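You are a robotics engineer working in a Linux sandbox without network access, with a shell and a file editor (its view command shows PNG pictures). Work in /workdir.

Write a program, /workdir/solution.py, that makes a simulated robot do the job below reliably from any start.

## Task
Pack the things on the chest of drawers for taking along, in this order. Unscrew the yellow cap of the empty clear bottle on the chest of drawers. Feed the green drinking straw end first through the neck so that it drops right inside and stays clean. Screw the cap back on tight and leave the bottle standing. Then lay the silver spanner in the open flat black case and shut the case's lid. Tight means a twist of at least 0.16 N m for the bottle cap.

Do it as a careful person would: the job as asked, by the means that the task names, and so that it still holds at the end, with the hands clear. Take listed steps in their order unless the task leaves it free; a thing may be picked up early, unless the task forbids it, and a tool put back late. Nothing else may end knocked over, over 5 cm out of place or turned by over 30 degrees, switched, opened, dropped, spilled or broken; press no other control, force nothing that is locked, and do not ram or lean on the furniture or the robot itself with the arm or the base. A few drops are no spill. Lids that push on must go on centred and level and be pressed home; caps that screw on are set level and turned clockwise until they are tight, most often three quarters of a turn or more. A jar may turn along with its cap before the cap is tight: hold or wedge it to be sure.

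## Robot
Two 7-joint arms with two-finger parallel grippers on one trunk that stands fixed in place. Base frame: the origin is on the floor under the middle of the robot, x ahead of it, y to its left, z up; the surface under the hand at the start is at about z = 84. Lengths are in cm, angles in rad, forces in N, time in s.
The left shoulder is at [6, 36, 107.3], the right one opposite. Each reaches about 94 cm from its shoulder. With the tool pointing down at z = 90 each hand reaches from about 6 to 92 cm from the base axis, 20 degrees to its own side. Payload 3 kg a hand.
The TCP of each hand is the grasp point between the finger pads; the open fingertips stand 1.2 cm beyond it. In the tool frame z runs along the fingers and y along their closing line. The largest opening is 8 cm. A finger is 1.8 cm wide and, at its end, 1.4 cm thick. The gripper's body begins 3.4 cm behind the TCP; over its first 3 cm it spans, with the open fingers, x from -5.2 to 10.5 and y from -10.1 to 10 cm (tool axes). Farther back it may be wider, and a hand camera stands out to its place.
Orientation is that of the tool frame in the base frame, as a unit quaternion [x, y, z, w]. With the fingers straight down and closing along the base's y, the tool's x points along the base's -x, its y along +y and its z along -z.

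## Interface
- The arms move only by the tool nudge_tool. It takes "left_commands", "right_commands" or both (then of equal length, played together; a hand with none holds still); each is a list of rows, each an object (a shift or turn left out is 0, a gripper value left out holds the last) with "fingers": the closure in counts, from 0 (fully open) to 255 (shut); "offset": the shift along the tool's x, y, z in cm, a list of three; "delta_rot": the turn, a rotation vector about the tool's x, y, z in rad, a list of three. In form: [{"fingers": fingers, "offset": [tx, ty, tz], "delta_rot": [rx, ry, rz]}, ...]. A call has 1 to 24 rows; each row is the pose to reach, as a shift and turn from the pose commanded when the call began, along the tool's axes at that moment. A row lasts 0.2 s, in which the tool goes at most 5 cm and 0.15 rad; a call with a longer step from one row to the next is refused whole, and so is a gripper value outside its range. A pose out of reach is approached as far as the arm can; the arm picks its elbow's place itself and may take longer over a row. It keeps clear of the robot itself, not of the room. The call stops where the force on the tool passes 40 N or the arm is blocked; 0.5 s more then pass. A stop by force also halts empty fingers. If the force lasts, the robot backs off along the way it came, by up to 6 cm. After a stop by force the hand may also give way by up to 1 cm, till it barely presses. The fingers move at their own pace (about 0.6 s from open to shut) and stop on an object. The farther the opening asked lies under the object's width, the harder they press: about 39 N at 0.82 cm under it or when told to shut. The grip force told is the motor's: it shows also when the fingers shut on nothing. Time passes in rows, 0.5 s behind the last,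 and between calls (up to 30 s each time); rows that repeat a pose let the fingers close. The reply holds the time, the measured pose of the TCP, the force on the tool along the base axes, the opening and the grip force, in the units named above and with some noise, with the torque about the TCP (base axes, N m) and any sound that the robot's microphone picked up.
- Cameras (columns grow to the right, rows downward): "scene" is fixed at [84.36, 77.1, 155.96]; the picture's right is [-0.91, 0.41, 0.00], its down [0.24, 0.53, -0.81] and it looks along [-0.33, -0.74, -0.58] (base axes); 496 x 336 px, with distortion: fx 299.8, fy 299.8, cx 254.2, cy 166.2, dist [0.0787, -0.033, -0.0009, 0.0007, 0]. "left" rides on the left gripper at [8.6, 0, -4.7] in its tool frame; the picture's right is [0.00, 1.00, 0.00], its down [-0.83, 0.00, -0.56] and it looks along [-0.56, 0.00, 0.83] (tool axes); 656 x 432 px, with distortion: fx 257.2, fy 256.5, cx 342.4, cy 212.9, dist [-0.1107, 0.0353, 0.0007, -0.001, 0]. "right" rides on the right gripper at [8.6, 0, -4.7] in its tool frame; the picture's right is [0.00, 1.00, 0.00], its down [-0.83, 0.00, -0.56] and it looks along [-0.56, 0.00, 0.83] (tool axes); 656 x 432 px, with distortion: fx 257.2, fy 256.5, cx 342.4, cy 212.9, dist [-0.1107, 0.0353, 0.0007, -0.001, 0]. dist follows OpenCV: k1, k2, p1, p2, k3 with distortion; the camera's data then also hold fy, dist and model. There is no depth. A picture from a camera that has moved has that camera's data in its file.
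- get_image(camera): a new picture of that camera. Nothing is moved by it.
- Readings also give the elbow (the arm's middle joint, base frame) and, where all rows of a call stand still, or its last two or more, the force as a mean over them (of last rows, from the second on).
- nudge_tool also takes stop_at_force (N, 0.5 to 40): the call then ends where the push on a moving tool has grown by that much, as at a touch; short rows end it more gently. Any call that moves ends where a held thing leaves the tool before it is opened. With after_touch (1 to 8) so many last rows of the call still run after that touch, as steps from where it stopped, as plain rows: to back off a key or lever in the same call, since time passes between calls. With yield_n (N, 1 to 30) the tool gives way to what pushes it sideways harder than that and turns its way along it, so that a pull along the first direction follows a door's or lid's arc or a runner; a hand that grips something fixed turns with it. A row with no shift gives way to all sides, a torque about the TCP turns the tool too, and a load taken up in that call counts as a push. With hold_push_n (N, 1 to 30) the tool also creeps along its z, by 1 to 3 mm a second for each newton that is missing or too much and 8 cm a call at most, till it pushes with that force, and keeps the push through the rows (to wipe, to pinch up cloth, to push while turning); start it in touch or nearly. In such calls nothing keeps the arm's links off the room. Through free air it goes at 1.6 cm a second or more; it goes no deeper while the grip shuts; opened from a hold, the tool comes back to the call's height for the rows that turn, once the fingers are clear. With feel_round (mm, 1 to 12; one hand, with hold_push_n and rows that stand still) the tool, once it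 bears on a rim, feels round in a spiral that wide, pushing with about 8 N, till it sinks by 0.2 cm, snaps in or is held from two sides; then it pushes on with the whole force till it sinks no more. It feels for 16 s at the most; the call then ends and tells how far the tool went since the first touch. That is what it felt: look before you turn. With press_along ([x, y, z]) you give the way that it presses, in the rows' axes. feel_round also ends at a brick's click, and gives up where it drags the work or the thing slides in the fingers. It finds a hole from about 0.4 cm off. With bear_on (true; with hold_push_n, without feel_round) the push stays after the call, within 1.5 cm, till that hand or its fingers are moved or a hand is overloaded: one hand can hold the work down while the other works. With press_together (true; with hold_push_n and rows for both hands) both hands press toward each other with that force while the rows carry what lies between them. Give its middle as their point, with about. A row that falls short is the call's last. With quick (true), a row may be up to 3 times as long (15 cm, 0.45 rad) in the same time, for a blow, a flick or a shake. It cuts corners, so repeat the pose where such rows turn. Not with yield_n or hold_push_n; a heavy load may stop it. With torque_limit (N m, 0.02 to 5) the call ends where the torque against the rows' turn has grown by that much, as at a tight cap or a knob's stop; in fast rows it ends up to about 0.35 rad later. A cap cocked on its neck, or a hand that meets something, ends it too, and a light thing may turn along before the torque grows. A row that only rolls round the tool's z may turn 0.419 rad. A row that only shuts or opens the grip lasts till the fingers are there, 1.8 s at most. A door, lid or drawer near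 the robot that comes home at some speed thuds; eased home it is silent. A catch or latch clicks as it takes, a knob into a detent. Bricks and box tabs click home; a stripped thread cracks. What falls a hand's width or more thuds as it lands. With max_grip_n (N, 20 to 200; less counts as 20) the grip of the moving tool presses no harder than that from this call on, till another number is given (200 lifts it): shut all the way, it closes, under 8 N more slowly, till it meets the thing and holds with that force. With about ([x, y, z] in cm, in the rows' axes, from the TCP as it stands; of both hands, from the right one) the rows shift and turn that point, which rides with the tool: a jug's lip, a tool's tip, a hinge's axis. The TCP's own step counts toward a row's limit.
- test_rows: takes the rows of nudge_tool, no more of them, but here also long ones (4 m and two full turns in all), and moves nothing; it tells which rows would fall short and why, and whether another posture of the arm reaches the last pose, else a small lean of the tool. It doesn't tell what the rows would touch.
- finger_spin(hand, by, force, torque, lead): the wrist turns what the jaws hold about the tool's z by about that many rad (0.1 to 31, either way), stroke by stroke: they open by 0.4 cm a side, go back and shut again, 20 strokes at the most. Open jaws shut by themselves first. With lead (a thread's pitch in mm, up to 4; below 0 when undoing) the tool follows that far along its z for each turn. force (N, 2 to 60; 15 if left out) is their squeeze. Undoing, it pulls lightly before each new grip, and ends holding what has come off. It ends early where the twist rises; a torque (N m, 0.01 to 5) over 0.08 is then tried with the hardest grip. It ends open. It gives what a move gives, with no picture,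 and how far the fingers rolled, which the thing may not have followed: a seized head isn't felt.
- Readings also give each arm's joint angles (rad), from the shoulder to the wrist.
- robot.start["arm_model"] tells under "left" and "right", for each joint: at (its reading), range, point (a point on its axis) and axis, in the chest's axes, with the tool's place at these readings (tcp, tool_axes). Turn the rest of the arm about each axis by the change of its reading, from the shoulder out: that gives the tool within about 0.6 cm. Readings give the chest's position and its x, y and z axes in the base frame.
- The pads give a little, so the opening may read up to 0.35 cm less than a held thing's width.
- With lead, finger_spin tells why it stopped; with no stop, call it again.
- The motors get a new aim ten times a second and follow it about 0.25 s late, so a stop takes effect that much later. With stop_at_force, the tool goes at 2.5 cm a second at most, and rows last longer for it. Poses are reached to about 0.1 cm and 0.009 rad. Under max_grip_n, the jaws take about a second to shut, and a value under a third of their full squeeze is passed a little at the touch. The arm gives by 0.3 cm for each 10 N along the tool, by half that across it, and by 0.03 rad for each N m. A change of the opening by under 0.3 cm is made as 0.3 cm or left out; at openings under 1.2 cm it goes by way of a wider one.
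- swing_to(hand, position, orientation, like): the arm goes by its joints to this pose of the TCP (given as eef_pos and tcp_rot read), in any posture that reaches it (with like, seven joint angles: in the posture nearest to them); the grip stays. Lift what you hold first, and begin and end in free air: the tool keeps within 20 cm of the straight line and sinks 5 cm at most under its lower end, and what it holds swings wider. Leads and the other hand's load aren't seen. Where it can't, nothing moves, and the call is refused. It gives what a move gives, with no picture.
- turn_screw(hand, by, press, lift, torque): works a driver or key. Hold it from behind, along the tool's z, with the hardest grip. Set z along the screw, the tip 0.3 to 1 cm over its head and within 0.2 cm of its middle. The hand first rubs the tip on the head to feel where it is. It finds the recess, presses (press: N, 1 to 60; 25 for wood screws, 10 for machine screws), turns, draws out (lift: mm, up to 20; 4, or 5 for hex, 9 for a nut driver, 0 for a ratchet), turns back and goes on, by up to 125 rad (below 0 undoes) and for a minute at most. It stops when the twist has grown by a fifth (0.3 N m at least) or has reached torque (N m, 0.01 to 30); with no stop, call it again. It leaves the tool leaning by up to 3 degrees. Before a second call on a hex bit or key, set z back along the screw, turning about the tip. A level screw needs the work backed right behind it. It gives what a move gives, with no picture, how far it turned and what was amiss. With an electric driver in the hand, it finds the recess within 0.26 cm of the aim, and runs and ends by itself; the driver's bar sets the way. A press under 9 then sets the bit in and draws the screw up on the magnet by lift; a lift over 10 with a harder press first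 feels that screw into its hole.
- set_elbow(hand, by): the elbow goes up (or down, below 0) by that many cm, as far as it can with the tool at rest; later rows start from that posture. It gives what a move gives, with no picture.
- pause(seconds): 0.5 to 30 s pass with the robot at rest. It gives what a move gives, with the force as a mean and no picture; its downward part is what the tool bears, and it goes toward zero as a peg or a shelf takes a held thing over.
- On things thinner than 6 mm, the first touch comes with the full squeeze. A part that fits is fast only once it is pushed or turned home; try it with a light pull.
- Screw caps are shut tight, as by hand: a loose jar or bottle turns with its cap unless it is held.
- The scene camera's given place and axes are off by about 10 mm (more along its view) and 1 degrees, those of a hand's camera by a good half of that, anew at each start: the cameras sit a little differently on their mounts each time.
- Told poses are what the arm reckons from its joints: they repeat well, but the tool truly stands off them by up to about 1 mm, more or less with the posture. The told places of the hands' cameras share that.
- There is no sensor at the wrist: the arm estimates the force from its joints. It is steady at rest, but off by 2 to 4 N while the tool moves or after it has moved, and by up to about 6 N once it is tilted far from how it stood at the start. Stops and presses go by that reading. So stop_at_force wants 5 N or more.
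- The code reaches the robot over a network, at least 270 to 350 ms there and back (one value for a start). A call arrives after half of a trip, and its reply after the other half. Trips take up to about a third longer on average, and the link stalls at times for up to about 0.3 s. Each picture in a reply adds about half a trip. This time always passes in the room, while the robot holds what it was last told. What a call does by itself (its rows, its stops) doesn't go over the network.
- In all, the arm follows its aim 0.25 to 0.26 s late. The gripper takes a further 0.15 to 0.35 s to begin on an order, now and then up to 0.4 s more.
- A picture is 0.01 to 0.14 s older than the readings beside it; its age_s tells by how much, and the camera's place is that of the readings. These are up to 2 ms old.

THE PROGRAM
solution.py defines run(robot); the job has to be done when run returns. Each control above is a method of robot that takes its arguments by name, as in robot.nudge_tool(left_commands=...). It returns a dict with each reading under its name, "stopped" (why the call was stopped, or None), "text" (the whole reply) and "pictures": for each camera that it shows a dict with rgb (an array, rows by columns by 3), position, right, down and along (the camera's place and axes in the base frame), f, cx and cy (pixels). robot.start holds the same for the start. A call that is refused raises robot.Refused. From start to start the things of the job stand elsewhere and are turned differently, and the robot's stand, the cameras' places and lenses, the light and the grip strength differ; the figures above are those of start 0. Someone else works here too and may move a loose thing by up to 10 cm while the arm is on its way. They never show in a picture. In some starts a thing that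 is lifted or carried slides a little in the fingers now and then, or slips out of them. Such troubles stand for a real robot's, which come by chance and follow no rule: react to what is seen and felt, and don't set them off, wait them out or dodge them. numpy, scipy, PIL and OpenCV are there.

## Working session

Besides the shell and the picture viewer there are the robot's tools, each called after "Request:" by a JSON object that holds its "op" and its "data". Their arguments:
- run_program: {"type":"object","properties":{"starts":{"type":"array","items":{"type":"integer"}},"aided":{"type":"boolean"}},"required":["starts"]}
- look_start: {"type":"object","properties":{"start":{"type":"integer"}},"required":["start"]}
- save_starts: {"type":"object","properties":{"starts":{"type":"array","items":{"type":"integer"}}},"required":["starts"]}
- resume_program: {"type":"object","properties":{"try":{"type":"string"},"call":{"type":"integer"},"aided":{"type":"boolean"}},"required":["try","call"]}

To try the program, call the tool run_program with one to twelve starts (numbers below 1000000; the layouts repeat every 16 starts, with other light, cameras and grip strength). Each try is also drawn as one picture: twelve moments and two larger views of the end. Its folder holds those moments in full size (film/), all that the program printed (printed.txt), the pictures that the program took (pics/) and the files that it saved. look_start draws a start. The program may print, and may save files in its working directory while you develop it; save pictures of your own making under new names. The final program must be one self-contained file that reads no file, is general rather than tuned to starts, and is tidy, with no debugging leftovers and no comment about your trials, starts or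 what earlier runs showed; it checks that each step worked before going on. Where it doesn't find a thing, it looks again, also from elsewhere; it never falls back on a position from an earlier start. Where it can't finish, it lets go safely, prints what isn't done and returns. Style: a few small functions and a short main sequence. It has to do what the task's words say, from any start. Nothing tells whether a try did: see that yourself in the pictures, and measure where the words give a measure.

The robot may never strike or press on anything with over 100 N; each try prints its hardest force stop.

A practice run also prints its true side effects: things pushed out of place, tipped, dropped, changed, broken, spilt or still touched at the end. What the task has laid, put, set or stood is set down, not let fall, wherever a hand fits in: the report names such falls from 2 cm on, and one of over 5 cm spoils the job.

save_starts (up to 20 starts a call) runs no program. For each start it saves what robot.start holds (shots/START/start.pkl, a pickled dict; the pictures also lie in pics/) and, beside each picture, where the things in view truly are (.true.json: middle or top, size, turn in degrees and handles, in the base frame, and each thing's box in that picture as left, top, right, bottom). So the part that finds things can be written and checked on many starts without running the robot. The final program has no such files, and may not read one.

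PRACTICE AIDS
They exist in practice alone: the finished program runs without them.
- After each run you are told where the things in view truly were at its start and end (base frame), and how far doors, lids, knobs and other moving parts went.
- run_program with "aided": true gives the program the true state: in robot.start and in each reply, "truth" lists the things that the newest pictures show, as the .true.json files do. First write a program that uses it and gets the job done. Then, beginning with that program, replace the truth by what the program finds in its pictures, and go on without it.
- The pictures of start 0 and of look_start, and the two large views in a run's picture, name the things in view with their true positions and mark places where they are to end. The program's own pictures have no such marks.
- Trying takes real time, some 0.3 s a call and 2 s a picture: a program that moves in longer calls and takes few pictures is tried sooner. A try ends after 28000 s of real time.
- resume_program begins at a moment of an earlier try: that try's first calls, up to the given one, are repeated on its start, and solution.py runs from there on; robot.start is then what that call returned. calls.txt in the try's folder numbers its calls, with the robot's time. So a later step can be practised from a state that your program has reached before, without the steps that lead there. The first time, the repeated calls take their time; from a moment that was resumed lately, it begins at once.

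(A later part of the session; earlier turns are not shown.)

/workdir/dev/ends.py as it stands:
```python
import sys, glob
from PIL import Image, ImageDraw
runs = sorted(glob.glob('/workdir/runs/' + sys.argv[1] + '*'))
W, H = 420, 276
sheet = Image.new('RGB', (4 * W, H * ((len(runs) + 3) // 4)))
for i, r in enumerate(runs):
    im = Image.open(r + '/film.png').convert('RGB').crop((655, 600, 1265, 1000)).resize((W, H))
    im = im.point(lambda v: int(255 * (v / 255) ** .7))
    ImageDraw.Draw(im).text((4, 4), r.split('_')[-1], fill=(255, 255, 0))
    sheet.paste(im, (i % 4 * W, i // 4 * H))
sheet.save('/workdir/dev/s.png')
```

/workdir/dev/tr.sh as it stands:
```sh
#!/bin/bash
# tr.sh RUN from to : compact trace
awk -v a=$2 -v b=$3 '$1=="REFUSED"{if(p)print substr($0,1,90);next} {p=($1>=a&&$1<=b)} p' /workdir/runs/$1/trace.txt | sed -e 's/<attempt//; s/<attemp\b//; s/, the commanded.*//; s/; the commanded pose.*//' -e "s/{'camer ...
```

Request:
{"op": "run_program", "data": {"starts": [115,116,117,118,119,120,121,122,123,124,125,126]}}

```text
start 115: the program ran to its end; ended at 402 s after 182 calls; force stops 0; side effects: none; picture: runs/058_start115/film.png
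truly, at the start (base frame, cm): empty bottle middle [58.3, 11.4, 95.2], turned -76.0 degrees; drinking straw middle [77.6, 21.0, 84.3], turned 135.0 degrees; spare bottle top [58.3, 11.4, 84.4], turned -76.0 degrees; spanner middle [44.3, -4.1, 84.3], turned -121.0 degrees; tool case top [67.8, -9.7, 84.4], turned 36.0 degrees; tool case lid middle [61.8, -1.3, 92.8], turned to 115.0 degrees (shut 0.0, open 115.0); bottle cap middle [58.3, 11.4, 106.0], turned -76.0 degrees
truly, at the end (base frame, cm): empty bottle middle [58.3, 11.4, 95.2], turned -75.0 degrees; drinking straw middle [58.2, 11.6, 95.1], turned 129.0 degrees; spare bottle top [58.3, 11.4, 84.4], turned -75.0 degrees; spanner middle [66.7, -10.9, 84.7], turned -143.0 degrees; tool case lid middle [67.9, -9.8, 88.6], turned to -0.0 degrees (shut 0.0, open 115.0); tool case middle [67.9, -9.7, 85.7], turned 36.0 degrees; bottle cap middle [58.3, 11.4, 106.0], turned -105.0 degrees; desk fan plug middle [98.8, -5.5, 104.0], turned -135.0 degrees; desk fan cord middle [101.4, 0.9, 87.8]; top chest drawer middle [73.9, 11.0, 71.4], slid to 0.0 (shut 0.0, open 34.3); desk fan middle [98.7, 20.2, 103.9], turned -125.0 degrees; desk fan vanes middle [95.3, 22.6, 110.5], turned to 0.0 degrees (shut 0.0, open 180.0)
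truly, parts that move: tool case lid turns from 0 (shut) to 115 (open) degrees: 115 at the start, -0 to 115 on the way, -0 at the end; desk fan vanes turns from 0 (shut) to 180 (open) degrees: 0 at the start, 0 to 0 on the way, 0 at the end; top chest drawer slides from 0 (shut) to 343 (open) mm: 0 at the start, 0 to 0 on the way, 0 at the end; desk fan speed dial turns from 0 (shut) to 120 (open) degrees: 0 at the start, 0 to 0 on the way, 0 at the end; second chest drawer slides from 0 (shut) to 343 (open) mm: 0 at the start, 0 to 0 on the way, 0 at the end
Done.

start 116: the program ran to its end; ended at 345 s after 144 calls; force stops 0; side effects: none; picture: runs/058_start116/film.png
truly, at the start (base frame, cm): empty bottle middle [69.3, 3.0, 95.2], turned 24.0 degrees; drinking straw middle [77.6, 21.0, 84.3], turned 135.0 degrees; spare bottle top [69.3, 3.0, 84.4], turned 24.0 degrees; spanner middle [55.2, -2.3, 84.3], turned 41.0 degrees; tool case top [65.5, -15.2, 84.4], turned -55.0 degrees; tool case lid middle [74.0, -9.2, 92.8], turned to 115.0 degrees (shut 0.0, open 115.0); bottle cap middle [69.3, 3.0, 106.0], turned 24.0 degrees
truly, at the end (base frame, cm): empty bottle middle [69.3, 2.6, 95.2], turned 27.0 degrees; drinking straw middle [69.2, 2.6, 95.1], turned 173.0 degrees; spare bottle top [69.3, 2.6, 84.4], turned 27.0 degrees; spanner middle [64.3, -16.3, 84.7], turned -42.0 degrees; tool case lid middle [65.6, -15.2, 88.6], turned to -0.0 degrees (shut 0.0, open 115.0); tool case middle [65.6, -15.2, 85.7], turned -55.0 degrees; bottle cap middle [69.3, 2.6, 106.0], turned -138.0 degrees; desk fan plug middle [98.8, -5.5, 104.0], turned -135.0 degrees; top chest drawer middle [73.9, 11.0, 71.4], slid to 0.0 (shut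 0.0, open 34.3)
truly, parts that move: tool case lid turns from 0 (shut) to 115 (open) degrees: 115 at the start, -0 to 115 on the way, -0 at the end; desk fan vanes turns from 0 (shut) to 180 (open) degrees: 0 at the start, 0 to 0 on the way, 0 at the end; top chest drawer slides from 0 (shut) to 343 (open) mm: 0 at the start, 0 to 0 on the way, 0 at the end; desk fan speed dial turns from 0 (shut) to 120 (open) degrees: 0 at the start, 0 to 0 on the way, 0 at the end; second chest drawer slides from 0 (shut) to 343 (open) mm: 0 at the start, 0 to 0 on the way, 0 at the end
Done.

start 117: the program ran to its end; ended at 356 s after 154 calls; force stops 0; side effects: none; picture: runs/058_start117/film.png
truly, at the start (base frame, cm): empty bottle middle [70.6, 0.2, 95.2], turned 111.0 degrees; drinking straw middle [74.0, 24.5, 84.3], turned 135.0 degrees; spare bottle top [70.6, 0.2, 84.4], turned 111.0 degrees; spanner middle [54.9, 4.3, 84.3], turned 67.0 degrees; tool case top [60.0, -18.6, 84.4], turned 16.0 degrees; tool case lid middle [57.1, -8.7, 92.8], turned to 115.0 degrees (shut 0.0, open 115.0); bottle cap middle [70.6, 0.2, 106.0], turned 111.0 degrees
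truly, at the end (base frame, cm): empty bottle middle [70.3, 0.9, 95.2], turned 112.0 degrees; drinking straw middle [70.5, 0.9, 95.1], turned -161.0 degrees; spare bottle top [70.3, 0.9, 84.4], turned 112.0 degrees; tool case top [60.0, -18.6, 84.4], turned 16.0 degrees; tool case lid middle [60.1, -18.7, 88.6], turned to -0.0 degrees (shut 0.0, open 115.0); tool case middle [60.0, -18.6, 85.7], turned 16.0 degrees; bottle cap middle [70.3, 0.9, 106.0], turned -66.0 degrees; desk fan plug middle [95.3, -1.9, 104.0], turned -135.0 degrees
truly, parts that move: tool case lid turns from 0 (shut) to 115 (open) degrees: 115 at the start, -0 to 115 on the way, -0 at the end; desk fan vanes turns from 0 (shut) to 180 (open) degrees: 0 at the start, 0 to 0 on the way, 0 at the end; top chest drawer slides from 0 (shut) to 343 (open) mm: 0 at the start, 0 to 0 on the way, 0 at the end; desk fan speed dial turns from 0 (shut) to 120 (open) degrees: 0 at the start, 0 to 0 on the way, 0 at the end; second chest drawer slides from 0 (shut) to 343 (open) mm: 0 at the start, 0 to 0 on the way, 0 at the end
Done.

start 118: the program ran to its end; ended at 410 s after 186 calls; force stops 0; side effects: none; picture: runs/058_start118/film.png
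truly, at the start (base frame, cm): empty bottle middle [63.6, 16.3, 95.2], turned 95.0 degrees; drinking straw middle [77.6, 21.0, 84.3], turned 135.0 degrees; spare bottle top [63.6, 16.3, 84.4], turned 95.0 degrees; spanner middle [55.2, 1.3, 84.3], turned 65.0 degrees; tool case top [64.9, -19.9, 84.4], turned 73.0 degrees; tool case lid middle [55.0, -16.9, 92.8], turned to 115.0 degrees (shut 0.0, open 115.0); bottle cap middle [63.6, 16.3, 106.0], turned 95.0 degrees
truly, at the end (base frame, cm): empty bottle middle [63.6, 16.5, 95.2], turned 90.0 degrees; drinking straw middle [63.3, 16.4, 95.1], turned 171.0 degrees; spare bottle top [63.6, 16.5, 84.4], turned 90.0 degrees; spanner middle [65.7, -19.8, 84.7], turned 70.0 degrees; tool case top [65.3, -20.1, 84.4], turned 73.0 degrees; tool case lid middle [65.3, -20.1, 88.6], turned to -0.0 degrees (shut 0.0, open 115.0); tool case middle [65.3, -20.1, 85.7], turned 73.0 degrees; desk fan plug middle [98.8, -5.5, 104.0], turned -135.0 degrees; bottle cap middle [63.6, 16.5, 106.0], turned -56.0 degrees; desk fan cord middle [101.4, 0.9, 87.8]
truly, parts that move: tool case lid turns from 0 (shut) to 115 (open) degrees: 115 at the start, -0 to 115 on the way, -0 at the end; desk fan vanes turns from 0 (shut) to 180 (open) degrees: 0 at the start, 0 to 0 on the way, 0 at the end; top chest drawer slides from 0 (shut) to 343 (open) mm: 0 at the start, 0 to 0 on the way, 0 at the end; desk fan speed dial turns from 0 (shut) to 120 (open) degrees: 0 at the start, 0 to 0 on the way, 0 at the end; second chest drawer slides from 0 (shut) to 343 (open) mm: 0 at the start, 0 to 0 on the way, 0 at the end
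Done.

start 119: the program ran to its end; ended at 510 s after 235 calls; force stops 0; side effects: none; picture: runs/058_start119/film.png
truly, at the start (base frame, cm): empty bottle middle [62.5, 58.1, 95.2], turned 162.0 degrees; drinking straw middle [35.0, 69.7, 84.3], turned 180.0 degrees; spare bottle top [62.5, 58.1, 84.4], turned 162.0 degrees; spanner middle [33.2, 38.8, 84.3], turned 118.0 degrees; tool case top [55.4, 34.4, 84.4], turned -82.0 degrees; tool case lid middle [65.6, 35.9, 92.8], turned to 115.0 degrees (shut 0.0, open 115.0); bottle cap middle [62.5, 58.1, 106.0], turned 162.0 degrees
truly, at the end (base frame, cm): empty bottle middle [59.7, 58.0, 95.2], turned 160.0 degrees; drinking straw middle [59.6, 57.9, 95.1], turned 126.0 degrees; spare bottle top [59.7, 58.0, 84.4], turned 160.0 degrees; tool case top [55.8, 34.0, 84.4], turned -87.0 degrees; tool case lid middle [55.7, 34.0, 88.6], turned to -0.0 degrees (shut 0.0, open 115.0); tool case middle [55.8, 34.0, 85.7], turned -87.0 degrees; bottle cap middle [59.7, 58.0, 106.0], turned 88.0 degrees; desk fan vanes middle [46.4, 83.3, 110.5], turned to 0.0 degrees (shut 0.0, open 180.0); desk fan plug middle [68.7, 66.0, 104.0], turned -90.0 degrees; top chest drawer middle [39.5, 60.0, 71.4], slid to 0.0 (shut 0.0, open 34.3)
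truly, parts that move: tool case lid turns from 0 (shut) to 115 (open) degrees: 115 at the start, -0 to 115 on the way, -0 at the end; desk fan vanes turns from 0 (shut) to 180 (open) degrees: 0 at the start, 0 to 0 on the way, 0 at the end; desk fan speed dial turns from 0 (shut) to 120 (open) degrees: 0 at the start, 0 to 0 on the way, 0 at the end; top chest drawer slides from 0 (shut) to 343 (open) mm: 0 at the start, 0 to 0 on the way, 0 at the end; second chest drawer slides from 0 (shut) to 343 (open) mm: 0 at the start, 0 to 0 on the way, 0 at the end
lay_spanner: the spanner has moved
Done.

start 120: the program ran to its end; ended at 403 s after 179 calls; force stops 0; side effects: none; picture: runs/058_start120/film.png
truly, at the start (base frame, cm): empty bottle middle [85.2, -3.5, 95.2], turned 158.0 degrees; drinking straw middle [77.6, 21.0, 84.3], turned 135.0 degrees; spare bottle top [85.2, -3.5, 84.4], turned 158.0 degrees; spanner middle [57.1, 4.9, 84.3], turned -87.0 degrees; tool case top [65.7, -16.2, 84.4], turned -24.0 degrees; tool case lid middle [69.9, -6.8, 92.8], turned to 115.0 degrees (shut 0.0, open 115.0)
truly, at the end (base frame, cm): empty bottle middle [85.1, -3.3, 95.2], turned 162.0 degrees; drinking straw middle [85.3, -3.6, 95.1], turned 113.0 degrees; spare bottle top [85.1, -3.3, 84.4], turned 162.0 degrees; tool case lid middle [65.7, -16.9, 88.6], turned to -0.0 degrees (shut 0.0, open 115.0); tool case middle [65.8, -16.9, 85.7], turned -22.0 degrees; bottle cap middle [85.1, -3.3, 106.0], turned 130.0 degrees; desk fan plug middle [98.8, -5.5, 104.0], turned -135.0 degrees
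truly, parts that move: tool case lid turns from 0 (shut) to 115 (open) degrees: 115 at the start, -0 to 115 on the way, -0 at the end; desk fan vanes turns from 0 (shut) to 180 (open) degrees: 0 at the start, 0 to 0 on the way, 0 at the end; top chest drawer slides from 0 (shut) to 343 (open) mm: 0 at the start, 0 to 0 on the way, 0 at the end; desk fan speed dial turns from 0 (shut) to 120 (open) degrees: 0 at the start, 0 to 0 on the way, 0 at the end; second chest drawer slides from 0 (shut) to 343 (open) mm: 0 at the start, 0 to 0 on the way, 0 at the end
Done.

start 121: the program ran to its end; ended at 430 s after 197 calls; force stops 0; side effects: none; picture: runs/058_start121/film.png
truly, at the start (base frame, cm): empty bottle middle [74.0, -1.5, 95.2], turned -146.0 degrees; drinking straw middle [77.6, 21.0, 84.3], turned 135.0 degrees; spare bottle top [74.0, -1.5, 84.4], turned -146.0 degrees; spanner middle [56.8, -9.6, 84.3], turned -129.0 degrees; tool case top [67.0, -17.5, 84.4], turned -140.0 degrees; tool case lid middle [73.7, -25.4, 92.8], turned to 115.0 degrees (shut 0.0, open 115.0); bottle cap middle [74.0, -1.5, 106.0], turned -146.0 degrees
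truly, at the end (base frame, cm): empty bottle middle [73.9, -1.5, 95.2], turned -147.0 degrees; drinking straw middle [73.6, -1.4, 95.1], turned -85.0 degrees; spare bottle top [73.9, -1.5, 84.4], turned -147.0 degrees; spanner middle [68.6, -17.9, 84.7], turned -140.0 degrees; tool case top [67.0, -17.4, 84.4], turned -139.0 degrees; tool case lid middle [67.0, -17.3, 88.6], turned to -0.0 degrees (shut 0.0, open 115.0); tool case middle [67.0, -17.4, 85.7], turned -139.0 degrees; bottle cap middle [73.9, -1.5, 106.0], turned -175.0 degrees; desk fan plug middle [98.8, -5.5, 104.0], turned -135.0 degrees; top chest drawer middle [73.9, 11.0, 71.4], slid to 0.0 (shut 0.0, open 34.3); desk fan cord middle [101.4, 0.9, 87.8]
truly, parts that move: tool case lid turns from 0 (shut) to 115 (open) degrees: 115 at the start, -0 to 115 on the way, -0 at the end; desk fan vanes turns from 0 (shut) to 180 (open) degrees: 0 at the start, 0 to 0 on the way, 0 at the end; top chest drawer slides from 0 (shut) to 343 (open) mm: 0 at the start, 0 to 0 on the way, 0 at the end; desk fan speed dial turns from 0 (shut) to 120 (open) degrees: 0 at the start, 0 to 0 on the way, 0 at the end; second chest drawer slides from 0 (shut) to 343 (open) mm: 0 at the start, 0 to 0 on the way, 0 at the end
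feed_straw: the left hand cannot bring the straw over the bottle
Done.

start 122: the program ran to its end; ended at 386 s after 179 calls; force stops 0; side effects: none; picture: runs/058_start122/film.png
truly, at the start (base frame, cm): empty bottle middle [63.6, 7.8, 95.2], turned -29.0 degrees; drinking straw middle [81.1, 17.5, 84.3], turned 135.0 degrees; spare bottle top [63.6, 7.8, 84.4], turned -29.0 degrees; spanner middle [75.4, -3.1, 84.3], turned -35.0 degrees; tool case top [69.7, -19.0, 84.4], turned -85.0 degrees; tool case lid middle [80.0, -18.2, 92.8], turned to 115.0 degrees (shut 0.0, open 115.0); bottle cap middle [63.6, 7.8, 106.0], turned -29.0 degrees
truly, at the end (base frame, cm): empty bottle middle [63.5, 7.7, 95.2], turned -33.0 degrees; drinking straw middle [63.3, 7.8, 95.1], turned 120.0 degrees; spare bottle top [63.5, 7.7, 84.4], turned -33.0 degrees; tool case top [69.7, -19.0, 84.4], turned -85.0 degrees; tool case lid middle [69.7, -19.0, 88.6], turned to -0.0 degrees (shut 0.0, open 115.0); tool case middle [69.7, -19.0, 85.7], turned -85.0 degrees; bottle cap middle [63.5, 7.7, 106.0], turned -1.0 degrees; desk fan plug middle [102.3, -9.0, 104.0], turned -135.0 degrees; top chest drawer middle [77.4, 7.4, 71.4], slid to 0.0 (shut 0.0, open 34.3)
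truly, parts that move: tool case lid turns from 0 (shut) to 115 (open) degrees: 115 at the start, -0 to 115 on the way, -0 at the end; desk fan vanes turns from 0 (shut) to 180 (open) degrees: 0 at the start, 0 to 0 on the way, 0 at the end; top chest drawer slides from 0 (shut) to 343 (open) mm: 0 at the start, 0 to 0 on the way, 0 at the end; desk fan speed dial turns from 0 (shut) to 120 (open) degrees: 0 at the start, 0 to 0 on the way, 0 at the end; second chest drawer slides from 0 (shut) to 343 (open) mm: 0 at the start, 0 to 0 on the way, 0 at the end
Done.

start 123: the program ran to its end; ended at 401 s after 190 calls; force stops 0; side effects: none; picture: runs/058_start123/film.png
truly, at the start (base frame, cm): empty bottle middle [63.2, 9.5, 95.2], turned 119.0 degrees; drinking straw middle [77.6, 21.0, 84.3], turned 135.0 degrees; spare bottle top [63.2, 9.5, 84.4], turned 119.0 degrees; spanner middle [46.0, -6.4, 84.3], turned 61.0 degrees; tool case top [71.9, -13.6, 84.4], turned 91.0 degrees; tool case lid middle [61.6, -13.8, 92.8], turned to 115.0 degrees (shut 0.0, open 115.0); bottle cap middle [63.2, 9.5, 106.0], turned 119.0 degrees
truly, at the end (base frame, cm): empty bottle middle [63.4, 9.7, 95.2], turned 112.0 degrees; drinking straw middle [63.2, 9.6, 95.1], turned 141.0 degrees; spare bottle top [63.4, 9.7, 84.4], turned 112.0 degrees; spanner middle [72.5, -13.0, 84.7], turned 93.0 degrees; tool case top [72.0, -13.6, 84.4], turned 91.0 degrees; tool case lid middle [72.0, -13.6, 88.6], turned to -0.0 degrees (shut 0.0, open 115.0); tool case middle [72.0, -13.6, 85.7], turned 91.0 degrees; desk fan plug middle [98.8, -5.5, 104.0], turned -135.0 degrees; bottle cap middle [63.4, 9.7, 106.0], turned 85.0 degrees;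 desk fan cord middle [101.4, 0.9, 87.8]; top chest drawer middle [73.9, 11.0, 71.4], slid to 0.0 (shut 0.0, open 34.3); desk fan middle [98.7, 20.2, 103.9], turned -125.0 degrees; desk fan vanes middle [95.3, 22.6, 110.5], turned to 0.0 degrees (shut 0.0, open 180.0); desk fan speed dial middle [92.9, 24.2, 88.7], turned to 0.0 degrees (shut 0.0, open 120.0)
truly, parts that move: tool case lid turns from 0 (shut) to 115 (open) degrees: 115 at the start, -0 to 115 on the way, -0 at the end; desk fan vanes turns from 0 (shut) to 180 (open) degrees: 0 at the start, 0 to 0 on the way, 0 at the end; top chest drawer slides from 0 (shut) to 343 (open) mm: 0 at the start, 0 to 0 on the way, 0 at the end; desk fan speed dial turns from 0 (shut) to 120 (open) degrees: 0 at the start, 0 to 0 on the way, 0 at the end; second chest drawer slides from 0 (shut) to 343 (open) mm: 0 at the start, 0 to 0 on the way, 0 at the end
Done.

start 124: the program ran to its end; ended at 384 s after 180 calls; force stops 0; side effects: none; picture: runs/058_start124/film.png
truly, at the start (base frame, cm): empty bottle middle [73.4, -1.7, 95.2], turned -28.0 degrees; drinking straw middle [81.1, 17.5, 84.3], turned 135.0 degrees; spare bottle top [73.4, -1.7, 84.4], turned -28.0 degrees; spanner middle [55.4, -6.2, 84.3], turned 14.0 degrees; tool case top [65.8, -14.8, 84.4], turned -135.0 degrees; tool case lid middle [73.1, -22.2, 92.8], turned to 115.0 degrees (shut 0.0, open 115.0); bottle cap middle [73.4, -1.7, 106.0], turned -28.0 degrees
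truly, at the end (base frame, cm): empty bottle middle [73.3, -1.9, 95.2], turned -33.0 degrees; drinking straw middle [72.6, -2.2, 95.1], turned 117.0 degrees; spare bottle top [73.3, -1.9, 84.4], turned -33.0 degrees; spanner middle [65.4, -13.4, 84.7], turned 46.0 degrees; tool case top [65.8, -14.8, 84.4], turned -135.0 degrees; tool case lid middle [65.7, -14.7, 88.6], turned to -0.0 degrees (shut 0.0, open 115.0); bottle cap middle [73.3, -1.9, 106.0], turned -11.0 degrees; tool case middle [65.8, -14.8, 85.7], turned -135.0 degrees; desk fan plug middle [102.3, -9.0, 104.0], turned -135.0 degrees; top chest drawer middle [77.4, 7.4, 71.4], slid to 0.0 (shut 0.0, open 34.3)
truly, parts that move: tool case lid turns from 0 (shut) to 115 (open) degrees: 115 at the start, -0 to 115 on the way, -0 at the end; desk fan vanes turns from 0 (shut) to 180 (open) degrees: 0 at the start, 0 to 0 on the way, 0 at the end; top chest drawer slides from 0 (shut) to 343 (open) mm: 0 at the start, 0 to 0 on the way, 0 at the end; desk fan speed dial turns from 0 (shut) to 120 (open) degrees: 0 at the start, 0 to 0 on the way, 0 at the end; second chest drawer slides from 0 (shut) to 343 (open) mm: 0 at the start, 0 to 0 on the way, 0 at the end
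Done.

start 125: the program ran to its end; ended at 388 s after 182 calls; force stops 0; side effects: none; picture: runs/058_start125/film.png
truly, at the start (base frame, cm): empty bottle middle [82.0, -7.1, 95.2], turned -55.0 degrees; drinking straw middle [81.1, 17.5, 84.3], turned 135.0 degrees; spare bottle top [82.0, -7.1, 84.4], turned -55.0 degrees; spanner middle [65.3, -3.9, 84.3], turned -74.0 degrees; tool case top [63.3, -25.5, 84.4], turned 155.0 degrees; tool case lid middle [59.0, -34.9, 92.8], turned to 115.0 degrees (shut 0.0, open 115.0)
truly, at the end (base frame, cm): empty bottle middle [81.8, -7.1, 95.2], turned -53.0 degrees; drinking straw middle [81.9, -7.1, 95.1], turned 142.0 degrees; spare bottle top [81.8, -7.1, 84.4], turned -53.0 degrees; tool case top [63.3, -25.5, 84.4], turned 155.0 degrees; tool case lid middle [63.4, -25.4, 88.6], turned to -0.0 degrees (shut 0.0, open 115.0); tool case middle [63.3, -25.5, 85.7], turned 155.0 degrees; bottle cap middle [81.8, -7.1, 106.0], turned -67.0 degrees; desk fan plug middle [102.3, -9.0, 104.0], turned -135.0 degrees; top chest drawer middle [77.4, 7.4, 71.4], slid to 0.0 (shut 0.0, open 34.3)
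truly, parts that move: tool case lid turns from 0 (shut) to 115 (open) degrees: 115 at the start, -0 to 115 on the way, -0 at the end; desk fan vanes turns from 0 (shut) to 180 (open) degrees: 0 at the start, 0 to 0 on the way, 0 at the end; top chest drawer slides from 0 (shut) to 343 (open) mm: 0 at the start, 0 to 0 on the way, 0 at the end; desk fan speed dial turns from 0 (shut) to 120 (open) degrees: 0 at the start, 0 to 0 on the way, 0 at the end; second chest drawer slides from 0 (shut) to 343 (open) mm: 0 at the start, 0 to 0 on the way, 0 at the end
Done.

start 126: the program ran to its end; ended at 402 s after 181 calls; force stops 0; side effects: none; picture: runs/058_start126/film.png
truly, at the start (base frame, cm): empty bottle middle [81.1, 11.9, 95.2], turned -22.0 degrees; drinking straw middle [77.6, 28.1, 84.3], turned 135.0 degrees; spare bottle top [81.1, 11.9, 84.4], turned -22.0 degrees; spanner middle [59.9, 16.3, 84.3], turned -88.0 degrees; tool case top [68.9, -4.0, 84.4], turned 166.0 degrees; tool case lid middle [66.4, -14.0, 92.8], turned to 115.0 degrees (shut 0.0, open 115.0); bottle cap middle [81.1, 11.9, 106.0], turned -22.0 degrees; desk fan vanes middle [95.3, 29.7, 110.5], turned to 0.0 degrees (shut 0.0, open 180.0)
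truly, at the end (base frame, cm): empty bottle middle [81.4, 12.0, 95.2], turned -22.0 degrees; drinking straw middle [81.3, 12.0, 95.1], turned 116.0 degrees; spare bottle top [81.4, 12.0, 84.4], turned -22.0 degrees; tool case top [68.9, -3.9, 84.4], turned 166.0 degrees; tool case lid middle [68.9, -3.8, 88.6], turned to -0.0 degrees (shut 0.0, open 115.0); bottle cap middle [81.4, 12.0, 106.0], turned -22.0 degrees; tool case middle [68.9, -3.9, 85.7], turned 166.0 degrees; desk fan plug middle [98.8, 1.6, 104.0], turned -135.0 degrees; desk fan cord middle [101.4, 7.9, 87.8]; top chest drawer middle [73.9, 18.0, 71.4], slid to 0.0 (shut 0.0, open 34.3); desk fan vanes middle [95.3, 29.7, 110.5], turned to 0.0 degrees (shut 0.0, open 180.0); desk fan middle [98.7, 27.3, 103.9], turned -125.0 degrees; desk fan speed dial middle [92.9, 31.3, 88.7], turned to 0.0 degrees (shut 0.0, open 120.0)
truly, parts that move: tool case lid turns from 0 (shut) to 115 (open) degrees: 115 at the start, -0 to 115 on the way, -0 at the end; desk fan vanes turns from 0 (shut) to 180 (open) degrees: 0 at the start, 0 to 0 on the way, 0 at the end; top chest drawer slides from 0 (shut) to 343 (open) mm: 0 at the start, 0 to 0 on the way, 0 at the end; desk fan speed dial turns from 0 (shut) to 120 (open) degrees: 0 at the start, 0 to 0 on the way, 0 at the end; second chest drawer slides from 0 (shut) to 343 (open) mm: 0 at the start, 0 to 0 on the way, 0 at the end
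Done.
```

```bash
cd /workdir/dev; rm -rf src_058; cp -r ../src src_058; python ends.py 058; n=$(grep -B1 "cannot bring" ../runs/058_start121/trace.txt | head -1 | cut -d' ' -f1); ./tr.sh 058_start121 $((n-22)) $((n+22)) 120 | grep -v picture
```

```text
56 t124.8 move<approach<unscrew_cap R  [62.39,3.91,110.49] F[-1.1,0.2,0.1] w7.97 g0.1 
58 t126.8 move<unscrew_cap R  [62.55,3.96,106.54] F[-0.7,0.0,1.4] w7.97 g0.1 
59 t159.9 spin<twist_off<unscrew_cap R {by: -12,force: 30,lead: -3} [62.59,3.95,107.52] F[0.0,0.8,0.3] w3.04 g26.8 {stop
60 t161.3 move<take_cap<twist_off<unscrew_cap R  [62.58,3.92,111.95] F[-0.6,0.1,0.3] w3.01 g39.3 
61 t164.2 swing<look<watch_neck<feed_straw R  [71.65,-10.27,125.09] F[-1.9,0.4,0.3] w3.01 g39.4  dq0.03
63 t166.5 grip<let_go<feed_straw L [62.56,4.09,98.01] F[-2.6,1.2,-0.5] w8.0 g0.1 
64 t168.9 move<withdraw<let_go<feed_straw L  [62.49,15.0,101.03] F[-1.9,0.4,-0.7] w8.0 g0.1 
67 t172.8 grip<pick_straw<feed_straw L [62.52,15.04,101.01] F[-1.8,0.2,-0.7] w0.0 g31.3 
68 t175.3 swing<approach<pick_straw<feed_straw L  [59.95,16.1,92.59] F[-0.6,-1.3,0.4] w0.0 g31.1  dq0.02
69 t177.7 swing<approach<pick_straw<feed_straw L  [70.21,13.65,97.24] F[0.2,0.9,0.2] w0.0 g31.0  dq0.00
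70 t179.4 move<approach<pick_straw<feed_straw L  [70.19,13.65,97.25] F[0.4,1.1,0.2] w2.5 g0.0 
72 t181.9 move<approach<pick_straw<feed_straw L  [71.36,14.97,89.61] F[0.4,0.2,1.3] w2.5 g0.0 
74 t185.1 move<pick_straw<feed_straw L  [71.35,14.97,85.5] F[1.2,0.9,0.7] w2.5 g0.1 
75 t186.5 grip<pick_straw<feed_straw L [71.34,14.97,85.49] F[1.3,0.8,0.7] w0.61 g1.2 
76 t188.6 move<take_rod<pick_straw<feed_straw L  [70.59,14.26,93.37] F[0.3,0.5,-1.0] w0.61 g0.8 
REFUSED ---- feed_straw: the left hand cannot bring the straw over the bottle
79 t191.9 swing<look<watch_neck<feed_straw R  [69.69,-8.04,124.35] F[-1.2,-0.8,0.6] w3.01 g39.1  dq0.01
80 t193.2 swing<look<watch_neck<feed_straw R  [68.77,-8.46,123.99] F[-2.0,-1.7,0.1] w3.01 g39.3  dq0.01
81 t194.5 swing<look<watch_neck<feed_straw R  [68.61,-11.48,124.31] F[-1.3,-0.3,0.8] w3.01 g39.2  dq0.01
83 t198.9 swing<feed_straw L  [68.56,22.05,107.81] F[-1.3,0.2,-0.6] w0.61 g0.6  dq0.05
84 t202.0 swing<feed_straw L  [48.56,-2.47,114.09] F[-1.1,1.8,0.2] w0.61 g0.8  dq0.08
85 t205.0 swing<feed_straw L  [61.47,3.66,130.05] F[-0.8,0.7,-0.1] w0.61 g0.7  dq0.25
88 t208.1 move<feed_straw L  [61.44,3.57,126.75] F[-1.5,2.3,2.5] w0.61 g1.5 
91 t211.2 move<feed_straw L  [61.2,3.5,123.18] F[-0.6,1.5,2.8] w0.61 g1.0 
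92 t215.3 move<feed_straw L  [61.27,3.42,108.23] F[1.3,1.3,2.0] w0.61 g1.3 
93 t216.7 grip<let_go<feed_straw L [61.28,3.44,108.23] F[1.2,1.2,2.0] w3.33 g0.0 
94 t218.9 move<withdraw<let_go<feed_straw L  [53.74,1.4,115.04] F[-0.3,2.0,0.9] w3.33 g0.0 
97 t223.3 swing<look<look_at_bottle<find_straw<feed_straw<attem L  [55.91,15.55,109.37] F[-0.1,-1.1,1.2] w3.33 g0.1  dq0
98 t226.2 swing<look<look_at_bottle<find_straw<feed_straw<attem L  [57.61,23.18,117.06] F[-0.6,-0.3,-0.8] w3.33 g0.0  dq
```

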